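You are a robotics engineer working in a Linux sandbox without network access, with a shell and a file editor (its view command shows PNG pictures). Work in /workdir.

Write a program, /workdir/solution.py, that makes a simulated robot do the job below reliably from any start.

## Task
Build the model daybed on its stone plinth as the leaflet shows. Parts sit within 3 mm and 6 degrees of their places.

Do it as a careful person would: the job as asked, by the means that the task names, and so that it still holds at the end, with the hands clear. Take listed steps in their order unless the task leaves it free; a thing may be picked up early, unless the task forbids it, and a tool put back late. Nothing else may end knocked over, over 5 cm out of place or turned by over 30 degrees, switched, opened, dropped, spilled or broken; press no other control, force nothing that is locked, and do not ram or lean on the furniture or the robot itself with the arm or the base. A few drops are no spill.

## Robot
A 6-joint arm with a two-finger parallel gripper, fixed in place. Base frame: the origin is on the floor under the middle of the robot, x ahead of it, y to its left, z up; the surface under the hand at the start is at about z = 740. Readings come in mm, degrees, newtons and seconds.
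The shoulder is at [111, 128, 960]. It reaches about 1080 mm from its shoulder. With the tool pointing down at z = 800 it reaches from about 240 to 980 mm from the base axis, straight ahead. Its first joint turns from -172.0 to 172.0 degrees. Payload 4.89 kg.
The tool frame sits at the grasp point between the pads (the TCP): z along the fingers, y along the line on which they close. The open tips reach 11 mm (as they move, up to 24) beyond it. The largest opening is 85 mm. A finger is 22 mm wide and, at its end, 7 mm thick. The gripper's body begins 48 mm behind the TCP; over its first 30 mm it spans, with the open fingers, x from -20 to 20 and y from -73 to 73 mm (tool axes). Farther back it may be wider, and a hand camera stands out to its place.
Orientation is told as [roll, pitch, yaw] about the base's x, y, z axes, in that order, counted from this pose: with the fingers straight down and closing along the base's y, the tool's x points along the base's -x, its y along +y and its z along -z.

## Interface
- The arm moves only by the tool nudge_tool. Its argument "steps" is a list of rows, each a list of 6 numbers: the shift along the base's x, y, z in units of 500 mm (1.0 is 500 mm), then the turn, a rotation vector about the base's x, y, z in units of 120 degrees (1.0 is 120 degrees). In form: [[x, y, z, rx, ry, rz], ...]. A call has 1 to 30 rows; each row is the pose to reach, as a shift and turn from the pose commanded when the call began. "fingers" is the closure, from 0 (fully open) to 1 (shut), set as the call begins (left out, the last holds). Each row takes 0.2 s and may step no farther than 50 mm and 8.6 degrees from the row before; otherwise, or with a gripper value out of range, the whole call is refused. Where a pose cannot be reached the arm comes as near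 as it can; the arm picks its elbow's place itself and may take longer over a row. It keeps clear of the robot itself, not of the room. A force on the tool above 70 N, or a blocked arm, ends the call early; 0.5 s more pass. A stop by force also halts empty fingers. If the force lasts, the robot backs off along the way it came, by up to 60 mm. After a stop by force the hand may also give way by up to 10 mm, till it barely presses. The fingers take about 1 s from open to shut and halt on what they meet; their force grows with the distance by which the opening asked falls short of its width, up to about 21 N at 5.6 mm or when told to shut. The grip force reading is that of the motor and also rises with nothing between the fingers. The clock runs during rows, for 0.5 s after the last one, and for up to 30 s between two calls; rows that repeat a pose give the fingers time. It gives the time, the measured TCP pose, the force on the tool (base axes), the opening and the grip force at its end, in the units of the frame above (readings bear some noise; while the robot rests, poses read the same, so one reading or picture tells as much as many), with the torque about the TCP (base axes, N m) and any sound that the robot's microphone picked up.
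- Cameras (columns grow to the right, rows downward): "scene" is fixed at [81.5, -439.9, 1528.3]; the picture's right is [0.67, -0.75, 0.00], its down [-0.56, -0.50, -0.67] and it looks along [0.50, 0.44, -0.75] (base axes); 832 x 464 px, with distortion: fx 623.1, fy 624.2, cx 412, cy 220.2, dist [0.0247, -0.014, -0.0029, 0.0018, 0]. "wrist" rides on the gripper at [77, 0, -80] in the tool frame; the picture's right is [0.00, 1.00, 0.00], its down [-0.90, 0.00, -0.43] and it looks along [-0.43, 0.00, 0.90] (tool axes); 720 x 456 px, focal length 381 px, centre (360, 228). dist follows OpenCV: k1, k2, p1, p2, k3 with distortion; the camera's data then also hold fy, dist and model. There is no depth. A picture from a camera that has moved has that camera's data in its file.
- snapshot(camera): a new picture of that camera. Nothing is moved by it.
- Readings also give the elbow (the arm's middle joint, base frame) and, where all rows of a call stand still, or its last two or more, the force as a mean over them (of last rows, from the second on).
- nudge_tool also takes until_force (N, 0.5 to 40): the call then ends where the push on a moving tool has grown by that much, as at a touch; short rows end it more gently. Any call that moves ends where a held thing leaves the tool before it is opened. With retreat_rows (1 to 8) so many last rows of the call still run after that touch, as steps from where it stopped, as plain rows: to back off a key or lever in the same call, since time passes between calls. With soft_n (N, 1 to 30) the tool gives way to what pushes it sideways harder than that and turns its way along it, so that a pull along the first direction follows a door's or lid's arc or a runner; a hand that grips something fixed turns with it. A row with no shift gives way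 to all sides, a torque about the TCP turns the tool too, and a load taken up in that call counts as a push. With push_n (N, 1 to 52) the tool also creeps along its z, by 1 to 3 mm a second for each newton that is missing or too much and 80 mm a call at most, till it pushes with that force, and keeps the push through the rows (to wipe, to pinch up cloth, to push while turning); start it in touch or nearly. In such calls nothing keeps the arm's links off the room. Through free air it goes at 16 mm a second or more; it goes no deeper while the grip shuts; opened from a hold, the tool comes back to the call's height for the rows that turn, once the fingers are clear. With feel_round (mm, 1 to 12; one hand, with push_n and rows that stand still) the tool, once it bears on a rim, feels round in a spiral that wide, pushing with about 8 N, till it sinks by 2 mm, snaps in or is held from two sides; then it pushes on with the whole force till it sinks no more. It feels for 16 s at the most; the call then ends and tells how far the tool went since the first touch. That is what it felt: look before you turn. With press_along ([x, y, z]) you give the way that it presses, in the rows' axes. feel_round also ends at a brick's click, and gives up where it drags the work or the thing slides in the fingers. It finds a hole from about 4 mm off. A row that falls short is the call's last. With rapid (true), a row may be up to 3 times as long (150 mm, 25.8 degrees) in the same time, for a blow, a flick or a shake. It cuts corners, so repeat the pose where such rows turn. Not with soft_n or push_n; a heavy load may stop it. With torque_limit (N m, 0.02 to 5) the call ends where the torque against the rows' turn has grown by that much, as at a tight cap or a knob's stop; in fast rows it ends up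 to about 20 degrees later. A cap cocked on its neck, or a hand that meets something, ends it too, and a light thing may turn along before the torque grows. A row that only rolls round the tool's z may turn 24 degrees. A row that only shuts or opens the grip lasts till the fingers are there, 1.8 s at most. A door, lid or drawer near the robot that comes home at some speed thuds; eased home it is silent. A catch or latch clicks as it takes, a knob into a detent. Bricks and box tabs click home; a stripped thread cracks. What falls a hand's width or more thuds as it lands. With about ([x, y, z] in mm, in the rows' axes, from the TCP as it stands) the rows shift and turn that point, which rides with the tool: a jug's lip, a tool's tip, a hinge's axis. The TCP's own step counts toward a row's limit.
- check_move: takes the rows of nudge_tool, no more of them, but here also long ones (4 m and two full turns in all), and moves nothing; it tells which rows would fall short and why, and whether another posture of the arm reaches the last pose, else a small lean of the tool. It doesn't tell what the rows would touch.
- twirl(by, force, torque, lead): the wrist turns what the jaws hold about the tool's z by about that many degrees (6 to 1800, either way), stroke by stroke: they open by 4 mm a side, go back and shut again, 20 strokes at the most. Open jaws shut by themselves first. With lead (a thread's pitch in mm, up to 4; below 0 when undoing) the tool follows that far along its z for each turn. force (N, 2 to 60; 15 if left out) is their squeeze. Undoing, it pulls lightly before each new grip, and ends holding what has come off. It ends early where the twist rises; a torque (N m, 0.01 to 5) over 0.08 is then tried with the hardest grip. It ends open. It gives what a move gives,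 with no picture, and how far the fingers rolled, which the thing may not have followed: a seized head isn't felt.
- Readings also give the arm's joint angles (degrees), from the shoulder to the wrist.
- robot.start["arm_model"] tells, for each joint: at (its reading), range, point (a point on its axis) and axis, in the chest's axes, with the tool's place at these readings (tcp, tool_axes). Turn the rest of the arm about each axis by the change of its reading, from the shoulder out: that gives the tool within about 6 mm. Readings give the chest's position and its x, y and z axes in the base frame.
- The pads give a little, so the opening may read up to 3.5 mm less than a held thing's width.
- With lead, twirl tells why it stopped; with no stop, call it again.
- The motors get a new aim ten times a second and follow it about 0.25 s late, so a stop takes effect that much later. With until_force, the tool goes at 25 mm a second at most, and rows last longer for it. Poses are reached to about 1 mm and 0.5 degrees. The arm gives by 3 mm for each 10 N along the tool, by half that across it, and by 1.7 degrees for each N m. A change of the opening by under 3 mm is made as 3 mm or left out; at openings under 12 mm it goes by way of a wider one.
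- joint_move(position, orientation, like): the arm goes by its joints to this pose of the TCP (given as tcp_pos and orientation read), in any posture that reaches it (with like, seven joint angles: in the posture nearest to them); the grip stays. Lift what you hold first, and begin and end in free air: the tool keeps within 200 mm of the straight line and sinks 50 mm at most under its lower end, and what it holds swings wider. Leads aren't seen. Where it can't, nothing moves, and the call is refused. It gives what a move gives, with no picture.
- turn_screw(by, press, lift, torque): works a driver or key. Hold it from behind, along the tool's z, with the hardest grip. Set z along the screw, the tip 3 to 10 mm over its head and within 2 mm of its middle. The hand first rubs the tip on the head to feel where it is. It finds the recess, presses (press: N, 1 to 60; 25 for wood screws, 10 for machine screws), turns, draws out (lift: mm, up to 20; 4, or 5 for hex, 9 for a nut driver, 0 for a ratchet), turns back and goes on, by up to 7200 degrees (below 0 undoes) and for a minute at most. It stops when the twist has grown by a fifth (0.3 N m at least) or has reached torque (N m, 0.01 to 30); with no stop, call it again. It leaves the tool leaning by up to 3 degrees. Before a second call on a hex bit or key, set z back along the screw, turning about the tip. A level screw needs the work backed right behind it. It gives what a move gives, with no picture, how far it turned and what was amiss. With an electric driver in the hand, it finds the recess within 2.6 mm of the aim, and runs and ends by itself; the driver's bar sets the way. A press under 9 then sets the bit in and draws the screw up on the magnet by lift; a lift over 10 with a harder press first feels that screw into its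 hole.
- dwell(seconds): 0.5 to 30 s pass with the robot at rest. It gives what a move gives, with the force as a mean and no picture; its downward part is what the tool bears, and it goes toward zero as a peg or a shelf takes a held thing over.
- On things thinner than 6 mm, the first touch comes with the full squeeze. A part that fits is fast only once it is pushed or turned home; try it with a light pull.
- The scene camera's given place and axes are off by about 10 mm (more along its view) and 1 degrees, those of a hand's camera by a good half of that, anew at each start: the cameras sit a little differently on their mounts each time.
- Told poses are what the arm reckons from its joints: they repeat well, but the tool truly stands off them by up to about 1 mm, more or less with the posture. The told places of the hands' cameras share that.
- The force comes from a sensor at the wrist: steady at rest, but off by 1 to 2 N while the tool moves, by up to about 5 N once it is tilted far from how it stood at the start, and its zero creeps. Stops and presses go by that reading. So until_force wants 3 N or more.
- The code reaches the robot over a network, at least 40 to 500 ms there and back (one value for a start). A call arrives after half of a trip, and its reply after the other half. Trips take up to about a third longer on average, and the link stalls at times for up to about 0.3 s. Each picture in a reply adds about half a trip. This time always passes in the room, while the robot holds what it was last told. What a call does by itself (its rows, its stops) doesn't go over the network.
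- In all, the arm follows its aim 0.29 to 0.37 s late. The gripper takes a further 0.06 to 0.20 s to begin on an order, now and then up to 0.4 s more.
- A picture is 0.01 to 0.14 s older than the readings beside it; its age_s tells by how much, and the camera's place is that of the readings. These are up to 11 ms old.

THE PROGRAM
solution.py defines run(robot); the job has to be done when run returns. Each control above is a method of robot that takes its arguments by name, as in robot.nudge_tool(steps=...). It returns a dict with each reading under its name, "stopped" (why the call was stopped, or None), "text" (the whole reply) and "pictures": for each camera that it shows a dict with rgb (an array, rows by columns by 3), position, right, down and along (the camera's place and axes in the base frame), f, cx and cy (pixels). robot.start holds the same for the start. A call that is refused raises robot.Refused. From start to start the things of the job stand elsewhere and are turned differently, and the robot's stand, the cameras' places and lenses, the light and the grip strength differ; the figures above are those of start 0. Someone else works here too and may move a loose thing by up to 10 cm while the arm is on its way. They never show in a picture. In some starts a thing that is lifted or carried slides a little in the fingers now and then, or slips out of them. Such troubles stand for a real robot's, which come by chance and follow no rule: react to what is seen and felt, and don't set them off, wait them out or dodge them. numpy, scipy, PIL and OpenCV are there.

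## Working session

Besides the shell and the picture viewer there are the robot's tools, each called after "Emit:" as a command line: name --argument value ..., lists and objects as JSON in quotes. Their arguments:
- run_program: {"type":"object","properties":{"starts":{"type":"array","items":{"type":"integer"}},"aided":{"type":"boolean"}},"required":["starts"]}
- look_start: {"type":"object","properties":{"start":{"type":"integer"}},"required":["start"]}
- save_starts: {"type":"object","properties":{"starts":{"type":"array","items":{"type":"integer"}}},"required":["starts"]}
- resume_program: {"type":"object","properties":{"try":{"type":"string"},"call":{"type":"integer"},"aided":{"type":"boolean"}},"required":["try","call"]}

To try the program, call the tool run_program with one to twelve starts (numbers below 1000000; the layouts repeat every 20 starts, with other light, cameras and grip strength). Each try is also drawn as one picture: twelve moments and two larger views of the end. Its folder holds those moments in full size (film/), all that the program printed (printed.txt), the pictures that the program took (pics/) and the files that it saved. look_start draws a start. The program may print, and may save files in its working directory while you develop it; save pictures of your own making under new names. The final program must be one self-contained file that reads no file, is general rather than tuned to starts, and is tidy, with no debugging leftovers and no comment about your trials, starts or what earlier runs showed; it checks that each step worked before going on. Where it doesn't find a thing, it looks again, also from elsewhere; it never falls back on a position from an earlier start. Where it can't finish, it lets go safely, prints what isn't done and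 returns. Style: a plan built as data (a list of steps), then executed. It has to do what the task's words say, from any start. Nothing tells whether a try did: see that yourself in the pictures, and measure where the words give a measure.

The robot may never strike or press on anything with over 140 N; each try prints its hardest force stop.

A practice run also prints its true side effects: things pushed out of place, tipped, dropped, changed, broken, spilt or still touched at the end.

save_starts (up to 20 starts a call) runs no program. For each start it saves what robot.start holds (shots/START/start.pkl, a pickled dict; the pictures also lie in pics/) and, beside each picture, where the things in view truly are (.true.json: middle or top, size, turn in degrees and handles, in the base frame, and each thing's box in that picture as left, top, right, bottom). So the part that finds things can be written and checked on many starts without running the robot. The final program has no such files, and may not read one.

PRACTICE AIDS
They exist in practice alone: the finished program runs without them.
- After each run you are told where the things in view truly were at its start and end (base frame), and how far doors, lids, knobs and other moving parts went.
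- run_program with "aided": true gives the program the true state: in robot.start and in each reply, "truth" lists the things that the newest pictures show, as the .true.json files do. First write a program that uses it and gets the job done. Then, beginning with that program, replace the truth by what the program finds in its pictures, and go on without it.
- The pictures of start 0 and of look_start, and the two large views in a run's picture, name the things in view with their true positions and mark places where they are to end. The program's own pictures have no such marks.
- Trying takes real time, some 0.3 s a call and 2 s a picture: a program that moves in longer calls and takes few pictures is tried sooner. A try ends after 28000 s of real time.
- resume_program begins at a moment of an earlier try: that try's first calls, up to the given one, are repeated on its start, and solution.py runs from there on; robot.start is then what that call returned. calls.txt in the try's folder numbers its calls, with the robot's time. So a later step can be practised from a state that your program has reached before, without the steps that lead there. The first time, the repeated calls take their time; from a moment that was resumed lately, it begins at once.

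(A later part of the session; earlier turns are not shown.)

View /workdir/w/a.png

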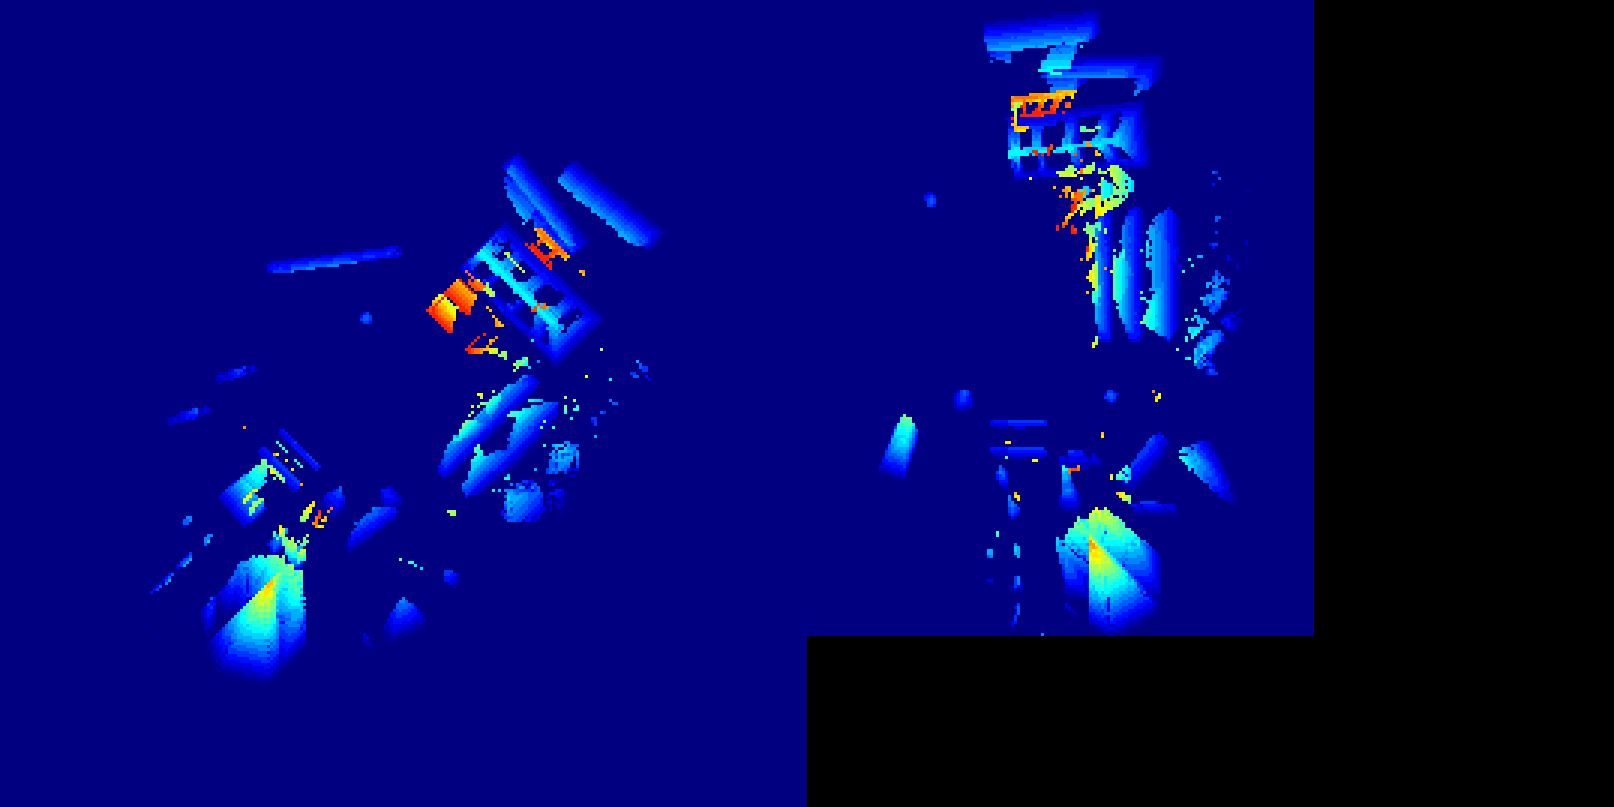

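```bash
cd /workdir && ls && wc -l src/*.py && cat src/a_head.py src/b_solid.py src/c_parts.py
```

```text
build.sh
pics
runs
shots
solution.py
src
start0
w
   92 src/a_head.py
  131 src/b_solid.py
  107 src/c_parts.py
  290 src/d_vision.py
  140 src/e_arm.py
  231 src/f_find.py
  991 total
"""Builds the model daybed on its plinth, step by step as the leaflet shows.

Every part has a solid model. The hand camera is calibrated on the plinth, the parts are found by
fitting their models to pictures, and each grip and path is checked against what stands around.
Lengths are in mm, angles in degrees, and a pose is a 4 x 4 matrix.
"""
import functools
import itertools
from dataclasses import dataclass, field

import cv2
import numpy as np
from scipy import ndimage
from scipy.spatial import ConvexHull
from scipy.spatial.transform import Rotation

TABLE = 740.0
X, Y, Z = np.eye(3)
DOWN = np.diag([-1.0, 1.0, -1.0])


# ---------------------------------------------------------------- poses

def unit(v):
    v = np.asarray(v, float)
    return v / np.maximum(np.linalg.norm(v, axis=-1, keepdims=True), 1e-12)


def turn(axis, degrees):
    return rotation(np.asarray(axis, float) * np.radians(degrees))


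def rotation(vector):
    return cv2.Rodrigues(np.asarray(vector, float))[0]


def rotation_vector(R):
    return Rotation.from_matrix(R).as_rotvec()


def pose(p=(0, 0, 0), R=None):
    T = np.eye(4)
    T[:3, 3] = p
    if R is not None:
        T[:3, :3] = R
    return T


def inverse(T):
    return pose(-T[:3, :3].T @ T[:3, 3], T[:3, :3].T)


def carry(T, points):
    return points @ T[:3, :3].T + T[:3, 3]


def shifted(T, by):
    return pose(T[:3, 3] + by, T[:3, :3])


def stepped(T, step):
    """T after a shift and a turn (radians) about its own origin, both in the outer frame."""
    return pose(T[:3, 3] + step[:3], rotation(step[3:]) @ T[:3, :3])


def step_between(A, B):
    return np.r_[B[:3, 3] - A[:3, 3], rotation_vector(B[:3, :3] @ A[:3, :3].T)]


def apart(A, B):
    """Distance and angle between two poses."""
    cosine = (np.trace(B[:3, :3] @ A[:3, :3].T) - 1) / 2
    return np.linalg.norm(B[:3, 3] - A[:3, 3]), np.degrees(np.arccos(np.clip(cosine, -1, 1)))


def bearing(v):
    return np.degrees(np.arctan2(v[1], v[0]))


def heading(degrees):
    return np.array([np.cos(np.radians(degrees)), np.sin(np.radians(degrees)), 0.0])


def wrapped(degrees):
    return (degrees + 180) % 360 - 180


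def slope(v):
    """Angle between a direction and the upward one."""
    return np.degrees(np.arccos(np.clip(v[2], -1, 1)))


# ---------------------------------------------------------------- solids

WOOD, CLOTH, YELLOW, STONE, PLAIN = range(5)


class Piece:
    """A convex piece of a solid. On a rounded one only the outline counts as an edge."""

    def __init__(self, corners, colour=WOOD, rounded=False):
        corners = np.array(corners, float)
        hull = ConvexHull(corners)
        _, first, face = np.unique(np.round(hull.equations, 4) + 0.0, axis=0, return_index=True,
                                   return_inverse=True)
        face = face.ravel()
        self.normals, self.offsets = hull.equations[first, :3], -hull.equations[first, 3]
        self.corners, self.colour, self.rounded = corners[hull.vertices], colour, rounded
        self.triangles = corners[hull.simplices]
        self.edges = []
        for i, (triangle, neighbours) in enumerate(zip(hull.simplices, hull.neighbors)):
            for k, j in enumerate(neighbours):
                if i < j and face[i] != face[j]:
                    bend = self.normals[face[i]] @ self.normals[face[j]]
                    self.edges.append((*corners[np.delete(triangle, k)], rounded and bend > 0.5))


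def box(x, y, z, **more):
    return Piece(list(itertools.product(x, y, z)), **more)


def both(half):
    return -half, half


def stack(*levels, **more):
    """The hull of flat outlines, each given with its height."""
    return Piece([(x, y, z) for outline, z in levels for x, y in outline], **more)


def oblong(hx, hy, x=0.0, y=0.0):
    return [(x - hx, y - hy), (x + hx, y - hy), (x + hx, y + hy), (x - hx, y + hy)]


def circle(radius, x=0.0, y=0.0, sides=12):
    return [(x, y) + radius * heading(a)[:2] for a in (np.arange(sides) + 0.5) * 360 / sides]


def soft_oblong(hx, hy, radius, sides=3):
    return [np.array([sx * (hx - radius), sy * (hy - radius)]) + radius * heading(a)[:2] * (sx, sy)
            for sx in (-1, 1) for sy in (-1, 1) for a in np.linspace(0, 90, sides + 1)]


def rim(outline, z):
    return np.array([(x, y, z) for x, y in outline])


def along(a, b, spacing):
    n = max(1, int(round(np.linalg.norm(b - a) / spacing)))
    return a + (b - a) * ((np.arange(n) + 0.5) / n)[:, None]


class Solid:
    """A union of convex pieces, with the rims of its holes. Edges under `sunk` are not looked for."""

    def __init__(self, pieces, rims=(), spacing=2.0, sunk=-1.0):
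        self.pieces, self.rims, self.spacing, self.sunk = pieces, rims, spacing, sunk
        self.normals = np.vstack([p.normals for p in pieces]).astype(np.float32)
        self.offsets = np.concatenate([p.offsets for p in pieces]).astype(np.float32)
        self.starts = np.cumsum([0] + [len(p.offsets) for p in pieces[:-1]])
        self.colours = np.array([p.colour for p in pieces])
        self.corners = np.vstack([p.corners for p in pieces])
        self.low, self.high = self.corners.min(0), self.corners.max(0)
        self.middle = (self.low + self.high) / 2
        self.radius = np.linalg.norm(self.corners - self.middle, axis=1).max()
        self.made = {}

    def distance(self, points):
        """Signed distance from the solid; short of the true one off its corners."""
        heights = self.normals @ points.T.astype(np.float32) - self.offsets[:, None]
        ends = [*self.starts[1:], len(heights)]
        return np.min([heights[a:b].max(0) for a, b in zip(self.starts, ends)], axis=0)

    def hits(self, points, eye, through=False):
        """For each piece and point: does the piece lie between the point and the eye?"""
        height = self.normals @ points.T.astype(np.float32)
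        room = self.offsets[:, None] - (0.0 if through else 0.08) - height
        rate = (self.normals @ eye.astype(np.float32))[:, None] - height
        t = room / np.where(np.abs(rate) < 1e-6, 1e-6, rate)
        inward = rate < -1e-6
        entry, leave = np.where(inward, t, -np.inf), np.where(inward, np.inf, t)
        ends = [*self.starts[1:], len(t)]
        entry = np.array([entry[a:b].max(0) for a, b in zip(self.starts, ends)])
        leave = np.array([leave[a:b].min(0) for a, b in zip(self.starts, ends)])
        return (entry < leave) & (entry < 1) & (through | (leave > 0.002))

    def edge_samples(self):
        """Points on the true edges, their directions, and which are rounded or rims."""
        if 'edges' not in self.made:
            rows = [(p, unit(b - a), soft, False) for piece in self.pieces
                    for a, b, soft in piece.edges for p in along(a, b, self.spacing) if p[2] > self.sunk]
            points, tangents = (np.array([r[i] for r in rows]) for i in (0, 1))
            u = unit(np.cross(tangents, (0.31, 0.57, 0.76)))
            v = np.cross(tangents, u)
            ring = [self.distance(points + 0.3 * (np.cos(a) * u + np.sin(a) * v)) < 0
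                    for a in np.arange(72) * np.pi / 36 + 0.013]
            filled = np.sum(ring, axis=0)
            _, first = np.unique(np.round(points / (0.6 * self.spacing)), axis=0, return_index=True)
            rows = [rows[i] for i in sorted(first) if filled[i] < 66 and abs(filled[i] - 36) > 1]
            rows += [(p, unit(b - a), False, True) for loop in self.rims
                     for a, b in zip(loop, np.roll(loop, 1, axis=0))
                     for p in along(a, b, min(self.spacing, 1.5))]
            self.made['edges'] = tuple(np.array(column) for column in zip(*rows))
        return self.made['edges']

    def skin(self, spacing):
        """Points spread over the surface."""
        if spacing not in self.made:
            points = []
            for piece in self.pieces:
                for a, b, c in piece.triangles:
                    longest = max(np.linalg.norm(e) for e in (b - a, c - a, c - b))
                    n = int(2 * longest / spacing) + 1
                    i, j = np.nonzero(np.add.outer(np.arange(n + 1), np.arange(n + 1)) <= n)
                    points.append(a + np.outer(i / n, b - a) + np.outer(j / n, c - a))
            points = np.vstack(points)
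            points = points[self.distance(points) > -0.5]
            points = points[np.argsort(-np.linalg.norm(points - self.middle, axis=1))]
            _, first = np.unique(np.floor(points / spacing + 0.37), axis=0, return_index=True)
            self.made[spacing] = points[first]
        return self.made[spacing]


# ---------------------------------------------------------------- the kit

PIN_X, PIN_Y = 104.0, 45.0
PINS = [(x, y) for x in both(PIN_X) for y in both(PIN_Y)]


def tenon(hx, hy, x=0.0):
    return stack((oblong(hx - 1, hy - 1, x), 0), (oblong(hx, hy, x), 1.5), (oblong(hx, hy, x), 10))


def valance(half, arcs, top):
    """The scalloped board under an apron."""
    span = 2 * half / arcs
    pieces = [box(both(half), both(3), (3.6, top))]
    for x in np.linspace(-half, half, arcs + 1):
        ends = [(np.clip(x + dx, -half, half), z) for dx, z in ((0, 0), (-0.3 * span, 3.6), (0.3 * span, 3.6))]
        pieces.append(Piece([(px, y, z) for px, z in ends for y in both(3)]))
    return pieces


def padded(hx, hy, height, colour, x=0.0, bevel=1.2):
    def outline(inset):
        return [p + (x, 0) for p in soft_oblong(hx - inset, hy - inset, 1.5, 1)]
    return stack((outline(bevel), 0), (outline(0), bevel), (outline(0), height - bevel),
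                 (outline(bevel), height), colour=colour, rounded=True)


PLINTH = Solid([box(both(130), both(70), (0, 16), colour=STONE)],
               [rim(oblong(5.5, 5.5, x, y), 16) for x, y in PINS], spacing=3.0, sunk=15)
LEG = Solid([tenon(5, 5),
             stack((oblong(9, 9), 10), (oblong(9, 9), 14), (oblong(7, 7), 17)),
             stack((oblong(7, 7), 17), (oblong(9, 9), 27), (oblong(9, 9), 40)),
             stack((circle(3.05), 40), (circle(3.05), 58), (circle(1.5), 61), rounded=True)], spacing=1.0)
SHORT_APRON = Solid([box(both(54), both(9), (12, 17)), box(both(35.5), both(9), (17, 22)),
                     *valance(35, 3, 12)],
                    [rim(circle(3.6, x), z) for x in both(PIN_Y) for z in (12, 17)], spacing=1.5)
LONG_APRON = Solid([box(both(113), both(9), (17, 22)), *valance(94, 5, 17)],
                   [rim(circle(3.6, x), z) for x in both(PIN_X) for z in (17, 22)])
FRAME = Solid([box(both(115), (s * 38, s * 56), (0, 12)) for s in (-1, 1)]
              + [box((s * 97, s * 115), both(38), (0, 12)) for s in (-1, 1)]
              + [box((x - 7, x + 7), both(38), (0, 8)) for x in (-62, 0, 62)],
              [rim(circle(3.6, x, y), 12) for x, y in PINS]
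              + [rim(oblong(12.5, 3, x, 47), 12) for x in both(55)]
              + [rim(oblong(3, 20.5, x, -5), 12) for x in both(106)], spacing=3.0)
RED_PAD, YELLOW_PAD = (Solid([padded(96.5, 18.5, 12, colour)], spacing=3.0) for colour in (CLOTH, YELLOW))
BOLSTER = Solid([stack(*[(oblong(hx, 7.7 - inset, x), z) for inset, z in ((1.8, 0), (0, 2), (0, 12.8), (1.8, 14.8))],
                       colour=colour, rounded=True)
                 for hx, x, colour in ((6.3, -28.3, YELLOW), (22, 0, CLOTH), (6.3, 28.3, YELLOW))],
                spacing=1.5)
CUSHION = Solid([stack(*[(soft_oblong(half, half, 7.5), z) for half, z in ((15.5, 0), (17.3, 7), (16.5, 13.6))],
                       colour=YELLOW, rounded=True)], spacing=1.5)
LOW_TABLE = Solid([box(both(35), both(23), (20, 24)), box(both(33), both(21), (14, 20))]
                  + [stack((oblong(3, 3, x, y), 0), (oblong(3, 3, x, y), 14))
                     for x in both(30) for y in both(18)], spacing=1.5)
BACKREST = Solid([box(both(110), both(4), (10, 39)), box(both(52), both(4), (39, 45)),
                  tenon(12, 2.5, -55), tenon(12, 2.5, 55)])
ARMREST = Solid([box(both(47), both(4), (10, 27)), box((-20, 47), both(4), (27, 36)), tenon(20, 2.5)],
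                spacing=1.5)


# The bench: fixed holders, told from the middle of the backrest's one, with y toward the leaflet.
HOLDERS = [Solid([box(both(85), both(12), (0, 12), colour=PLAIN)], sunk=11),
           Solid([box(both(114), (-120, -40), (0, 3), colour=PLAIN)]
                 + [box((s * 100, s * 114), (-120, -40), (0, 22), colour=PLAIN) for s in (-1, 1)], sunk=11),
           Solid([box((170, 279), (-55, 25), (0, 3), colour=PLAIN)]
                 + [box((x, x + 14), (-55, 25), (0, 22), colour=PLAIN) for x in (170, 265)], sunk=11),
           Solid([box((169, 201), (-302, -118), (0, 12), colour=PLAIN)],
                 [rim(oblong(5.75, 5.75, 185, y), 12) for y in (-282, -234, -186, -138)], sunk=11),
           Solid([box((236, 308), (-284, -216), (0, 12), colour=PLAIN)], sunk=11)]
WALLS = Solid([box((-700, -467), (-1200, 500), (0, 1500), colour=PLAIN),
               box((-700, 1500), (255, 500), (0, 1500), colour=PLAIN)])
BENCH = rim([(-455, -600), (600, -600), (600, 240), (-455, 240)], 0)
# A leaflet leans on its stand; it is told from the middle of its lower edge.
LEAFLET = Solid([stack((oblong(214, 104, 0, 98), 0), (oblong(214, 28, 0, 174), 268), colour=PLAIN)])


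@dataclass(eq=False)
class Kind:
    """A kind of part: how many there are, its turns that look alike, and the ways it may lie."""
    name: str
    solid: Solid
    count: int
    alike: int
    rests: list

    def twins(self, T):
        return [T @ pose(R=turn(Z, 360 * i / self.alike)) for i in range(self.alike)]


def rolled(*angles, about=X):
    return [turn(about, angle) for angle in angles]


KINDS = {kind.name: kind for kind in (
    Kind('seat frame', FRAME, 1, 1, rolled(0)),
    Kind('red pad', RED_PAD, 1, 2, rolled(0)),
    Kind('yellow pad', YELLOW_PAD, 1, 2, rolled(0)),
    Kind('long apron', LONG_APRON, 2, 2, rolled(0, 71, 180)),
    Kind('backrest', BACKREST, 1, 2, rolled(0, 90)),
    Kind('low table', LOW_TABLE, 1, 2, rolled(0, 90, 180)),
    Kind('short apron', SHORT_APRON, 2, 2, rolled(0, 63, 90, 180)),
    Kind('armrest', ARMREST, 2, 1, rolled(0, 90, -90)),
    Kind('bolster', BOLSTER, 2, 2, rolled(0)),
    Kind('cushion', CUSHION, 2, 4, rolled(0)),
    Kind('leg', LEG, 4, 4, rolled(0, 55, 90, about=Y)))}
```

```bash
cd /workdir && cat src/d_vision.py
```

```text
# ---------------------------------------------------------------- the hand's shape

def tip_reach(gap):
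    """How far the finger tips stand beyond the TCP at an opening."""
    return np.sqrt(57.5 ** 2 - (gap / 2 - 5.5) ** 2) - 33.0


@functools.cache
def finger_pieces(gap):
    h, e = gap / 2, tip_reach(gap)
    knuckle = (np.interp(gap, (0, 25, 55, 85), (48, 57, 58, 59.5)),
               np.interp(gap, (0, 25, 55, 85), (-61.5, -66.6, -75, -84)))

    def link(side, a, b, radius, half):
        ends = [p for end in (a, b) for p in circle(radius, *end, sides=6)]
        return Piece([(x, side * y, z) for x in both(half) for y, z in ends], PLAIN)

    pieces = []
    for side in (-1, 1):
        pieces += [box(both(11), (side * h, side * (h + 7)), (e - 38, e), colour=PLAIN),
                   box(both(9), (side * (h + 7), side * (h + 13.5)), (e - 40, e - 5), colour=PLAIN),
                   link(side, (h + 8, e - 45), (h + 24, e - 49), 7.5, 15),
                   link(side, (h + 24, e - 49), knuckle, 7.5, 15),
                   link(side, (h + 8, e - 45), (13, -80), 7.0, 19.5)]
    return pieces


# ---------------------------------------------------------------- pictures

MOUNT = pose((77, 0, -80), turn(Z, 90) @ turn(X, -25.46))


def chroma(rgb):
    smooth = cv2.GaussianBlur(rgb.astype(np.float32), (0, 0), 0.8) + 4
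    log = np.log(smooth)
    return log[..., 0] - log[..., 1], log[..., 1] - log[..., 2], smooth[..., 0]


def table_chroma(rgb):
    """The table's tint in a picture: it stands for the camera's colour cast."""
    a, b, red = chroma(rgb)
    like = (a > 0.08) & (a < 0.42) & (b > 0.18) & (b < 0.5) & (b > 0.85 * a) & (red > 60)
    return (np.median(a[like]), np.median(b[like])) if like.sum() > 2000 else (0.22, 0.32)


def ramp(value, low, high):
    return np.clip((value - low) / (high - low), 0, 1)


class Camera:
    """What is known of the hand camera: its true seat relative to the told one, and its tint."""

    def __init__(self, tint):
        self.seat, self.tint = np.eye(4), tint


class View:
    """A picture with its place, sorted into the colours of the kit."""

    def __init__(self, picture, camera, gap):
        axes = np.array([picture['right'], picture['down'], picture['along']]).T
        self.told = pose(picture['position'], Rotation.from_matrix(axes).as_matrix())
        self.camera, self.gap, self.rgb = camera, gap, picture['rgb']
        self.f = picture['f']
        self.centre = np.array([picture['cx'], picture['cy']]) - 0.5
        self.size = np.array(self.rgb.shape[1::-1])
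        self.smooth = cv2.GaussianBlur(self.rgb.astype(np.float32), (0, 0), 0.6)
        a, b, red = chroma(self.rgb)
        a, b = a - camera.tint[0], b - camera.tint[1]
        self.colours = cv2.merge([
            ramp(a - 0.6 * b, 0.09, 0.2) * ramp(a, -0.02, 0.05),
            ramp(0.6 * b - a, 0.14, 0.24) * ramp(b, 0.08, 0.16),
            ramp(-a, 0.12, 0.18) * ramp(0.6 * b - a, 0.02, 0.06) * ramp(-b, 0, 0.1) * ramp(red, 25, 40),
            ramp(-a, 0.06, 0.11) * ramp(-b, 0.14, 0.2)])
        self.mask_hand()

    @property
    def place(self):
        return self.told @ self.camera.seat

    @property
    def tool(self):
        return self.told @ inverse(MOUNT)

    def project(self, points):
        T = self.place
        local = (points - T[:3, 3]) @ T[:3, :3]
        depth = np.maximum(local[:, 2], 1.0)
        return local[:, :2] / depth[:, None] * self.f + self.centre, local[:, 2]

    def blot(self, image, pieces, T, margin):
        """Zeroes the image where the pieces show, and a margin (px) around."""
        for piece in pieces:
            uv, depth = self.project(carry(T, piece.corners))
            if depth.min() > 5:
                outline = cv2.convexHull(np.round(np.clip(uv, -3000, 3000) * 8).astype(np.int32))
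                cv2.fillConvexPoly(image, outline, 0, shift=3)
                cv2.polylines(image, [outline], True, 0, 2 * margin, shift=3)

    def mask_hand(self):
        free = np.pad(np.ones(self.size[::-1] - 6, np.uint8), 3)
        self.blot(free, finger_pieces(round(self.gap)), self.tool, 5)
        self.free = free > 0

    def shows(self, uv):
        u, v = np.clip(np.round(uv), 0, self.size - 1).astype(int).T
        return self.free[v, u]


# ---------------------------------------------------------------- fitting models to pictures

CHANNEL = np.array([0, 0, 1, 2, -1])


@dataclass
class Edges:
    """The edge samples of a solid that a view shows; the normals of an outline point outward."""
    points: np.ndarray
    uv: np.ndarray
    normal: np.ndarray
    outline: np.ndarray
    rim: np.ndarray
    channel: np.ndarray


def seen_edges(solid, T, view, others=(), pitch=2.5):
    eye = view.place[:3, 3]
    local_eye = carry(inverse(T), eye)
    points, tangents, rounded, rims = solid.edge_samples()
    stride = max(1, int(pitch * np.linalg.norm(local_eye - solid.middle) / view.f / solid.spacing))
    index = np.arange(0, len(points), stride)
    uv, depth = view.project(carry(T, points[index]))
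    index = index[view.shows(uv) & (depth > 20)]
    across = np.cross(tangents[index], unit(local_eye - points[index]))
    index = index[np.linalg.norm(across, axis=1) > 0.3]
    if len(index) < 4:
        return None
    index = index[~solid.hits(points[index], local_eye).any(0)]
    for other, place in others:
        if len(index):
            back = inverse(place)
            index = index[~other.hits(carry(back @ T, points[index]), carry(back, eye)).any(0)]
    if len(index) < 4:
        return None
    p = points[index]
    across = unit(np.cross(tangents[index], local_eye - p))
    ahead, behind = (solid.hits(p + s * across, local_eye, through=True) for s in (0.25, -0.25))
    outline = (ahead.any(0) != behind.any(0)) & ~rims[index]
    across[ahead.any(0) & outline] *= -1
    channel = CHANNEL[solid.colours[(ahead | behind).argmax(0)]]
    world = carry(T, p)
    uv = view.project(world)[0]
    run = unit(view.project(carry(T, p + 0.2 * tangents[index]))[0] - uv)
    normal = np.c_[-run[:, 1], run[:, 0]]
    normal *= np.sign(((view.project(carry(T, p + 0.2 * across))[0] - uv) * normal).sum(1))[:, None]
    keep = outline | ~rounded[index]
    return Edges(world[keep], uv[keep], normal[keep], outline[keep], rims[index][keep], channel[keep])


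def profiles(image, edges, steps):
    grid = (edges.uv[:, None] + steps[None, :, None] * edges.normal[:, None]).astype(np.float32)
    return cv2.remap(image, grid[..., 0], grid[..., 1], cv2.INTER_LINEAR,
                     borderMode=cv2.BORDER_REPLICATE)


def match_edges(edges, view, reach):
    """How far along its normal each sample finds an edge in the picture, and how clear that is."""
    pace = 0.5 if reach < 6 else 1.0
    pad = int(2 / pace)
    n = int(np.ceil(reach / pace))
    steps = np.arange(-n - pad, n + pad + 1) * pace
    rows = np.arange(len(edges.uv))
    shade = profiles(view.smooth, edges, steps)
    k = int(1 / pace)
    change = np.linalg.norm(shade[:, 2 * k:] - shade[:, :-2 * k], axis=2)
    change = change[:, pad - k - 1:change.shape[1] - (pad - k - 1)]
    level = np.linalg.norm(shade[:, 2 * pad:] + shade[:, :-2 * pad], axis=2) / 2
    before, here, after = change[:, :-2], change[:, 1:-1], change[:, 2:]
    contrast = here / (level + 40)
    clear = (here >= before) * (here > after) * ramp(contrast, 0.03, 0.14)
    own = profiles(view.colours, edges, steps)[rows, :, np.maximum(edges.channel, 0)]
    inside, outside = own[:, :-2 * pad], own[:, 2 * pad:]
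    coloured = (edges.outline & (edges.channel >= 0))[:, None]
    if reach < 6:
        clear *= np.where(coloured, (0.25 + 0.75 * inside) * (1 - 0.5 * outside), 0.6)
    else:
        clear *= np.where(coloured, inside * (1 - outside), 0.3 * edges.rim[:, None])
    steps = steps[pad:-pad]
    best = (clear * (1 + contrast) * np.exp(-(steps / reach) ** 2)).argmax(1)
    a, b, c = before[rows, best], here[rows, best], after[rows, best]
    found = steps[best] + pace * np.clip(0.5 * (a - c) / np.minimum(a - 2 * b + c, -1e-6), -0.5, 0.5)
    return found, clear[rows, best] * view.shows(edges.uv + found[:, None] * edges.normal)


def pull(edges, view):
    """How each sample's place along its normal changes as its point moves (px per mm)."""
    T = view.place
    local = (edges.points - T[:3, 3]) @ T[:3, :3]
    scaled = edges.normal * view.f / local[:, 2:]
    return np.c_[scaled, -(scaled * local[:, :2]).sum(1) / local[:, 2]] @ T[:3, :3].T


def solve(J, found, weight, scale, prior, wanted):
    """A robust least-squares step; the prior pulls it toward the wanted one."""
    step = np.zeros(J.shape[1])
    for width in (2.0, 1.4, 1.0, 1.0):
        w = weight / (1 + ((found - J @ step) / (width * scale)) ** 2) ** 2
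        information = (J * w[:, None]).T @ J
        step = np.linalg.solve(information + prior, J.T @ (w * found) + prior @ wanted)
    return step, information


def stiffness(shift, angle):
    """The prior for spreads along (mm) and about (degrees) the three axes."""
    return np.diag(1 / np.r_[np.ones(3) * shift, np.radians(np.ones(3) * angle)] ** 2)


FREE, UNTILTED = stiffness(15, 20), stiffness(15, (0.01, 0.01, 20))
SLIDING = stiffness((15, 15, 0.3), (0.01, 0.01, 10))
COARSE, FINE = (10, 8, 6, 4, 3), (4, 3, 2, 2)


def alone(solid):
    return [(solid, np.eye(4))]


def group_edges(group, T, view, others, pitch=2.5):
    """The edges that a view shows of solids that are fixed to one another."""
    placed = [(solid, T @ local) for solid, local in group]
    found = [seen_edges(*member, view, [*others, *(m for m in placed if m is not member)], pitch)
             for member in placed]
    found = [vars(edges).values() for edges in found if edges is not None and len(edges.uv)]
    return Edges(*map(np.concatenate, zip(*found))) if found else None


def fit(group, T, views, prior, reaches, others=()):
    """Moves a group of solids till their edges lie on those in the views."""
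    anchor = T
    for reach in reaches:
        rows = []
        for view in views:
            edges = group_edges(group, T, view, others, max(2.5, 0.6 * reach))
            if edges is not None:
                g = pull(edges, view)
                found, clear = match_edges(edges, view, reach)
                rows.append((np.c_[g, np.cross(edges.points - T[:3, 3], g)], found,
                             clear * min(1, 60 / len(clear))))
        if not rows:
            break
        J, found, weight = (np.concatenate(column) for column in zip(*rows))
        step, _ = solve(J, found, weight * 3 / reach, 0.45 * reach, prior, step_between(T, anchor))
        T = stepped(T, step)
    return T


def likeness(group, T, views, others=()):
    """How well the views bear out a pose: near 1 if its outline is found all round."""
    found, total = 0.0, 1e-6
    for view in views:
        edges = group_edges(group, T, view, others)
        if edges is not None:
            offset, clear = match_edges(edges, view, 2)
            clear = clear * ramp(-np.abs(offset), -2.0, -0.6)
            outer = edges.outline & (edges.channel >= 0)
            found += clear[outer].sum() + 0.5 * (clear[~outer] / 0.6 - 0.4).sum()
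            total += outer.sum() + 0.15 * (~outer).sum()
    return found / total


def calibrate(camera, views, plinth, reaches):
    """Fits the camera's seat and the plinth's pose together. Returns that pose and the misfit (px)."""
    prior = np.diag(np.r_[np.diag(stiffness(30, (0.3, 0.3, 30))), np.diag(stiffness(10, 2))])
    for reach in reaches:
        rows = []
        for view in views:
            edges = seen_edges(PLINTH, plinth, view)
            if edges is not None:
                C, g = view.place, pull(edges, view)
                own, local = g @ C[:3, :3], carry(inverse(C), edges.points)
                J = np.c_[g, np.cross(edges.points - plinth[:3, 3], g), -own, -np.cross(local, own)]
                rows.append((J, *match_edges(edges, view, reach)))
        J, found, weight = (np.concatenate(column) for column in zip(*rows))
        step, _ = solve(J, found, weight * 2 / reach ** 2, 0.45 * reach, prior, np.zeros(12))
        plinth = stepped(plinth, step[:6])
        camera.seat = camera.seat @ pose(step[6:9], rotation(step[9:]))
        for view in views:
            view.mask_hand()
    return plinth, np.sqrt(np.average((found - J @ step) ** 2, weights=weight + 1e-9))
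```

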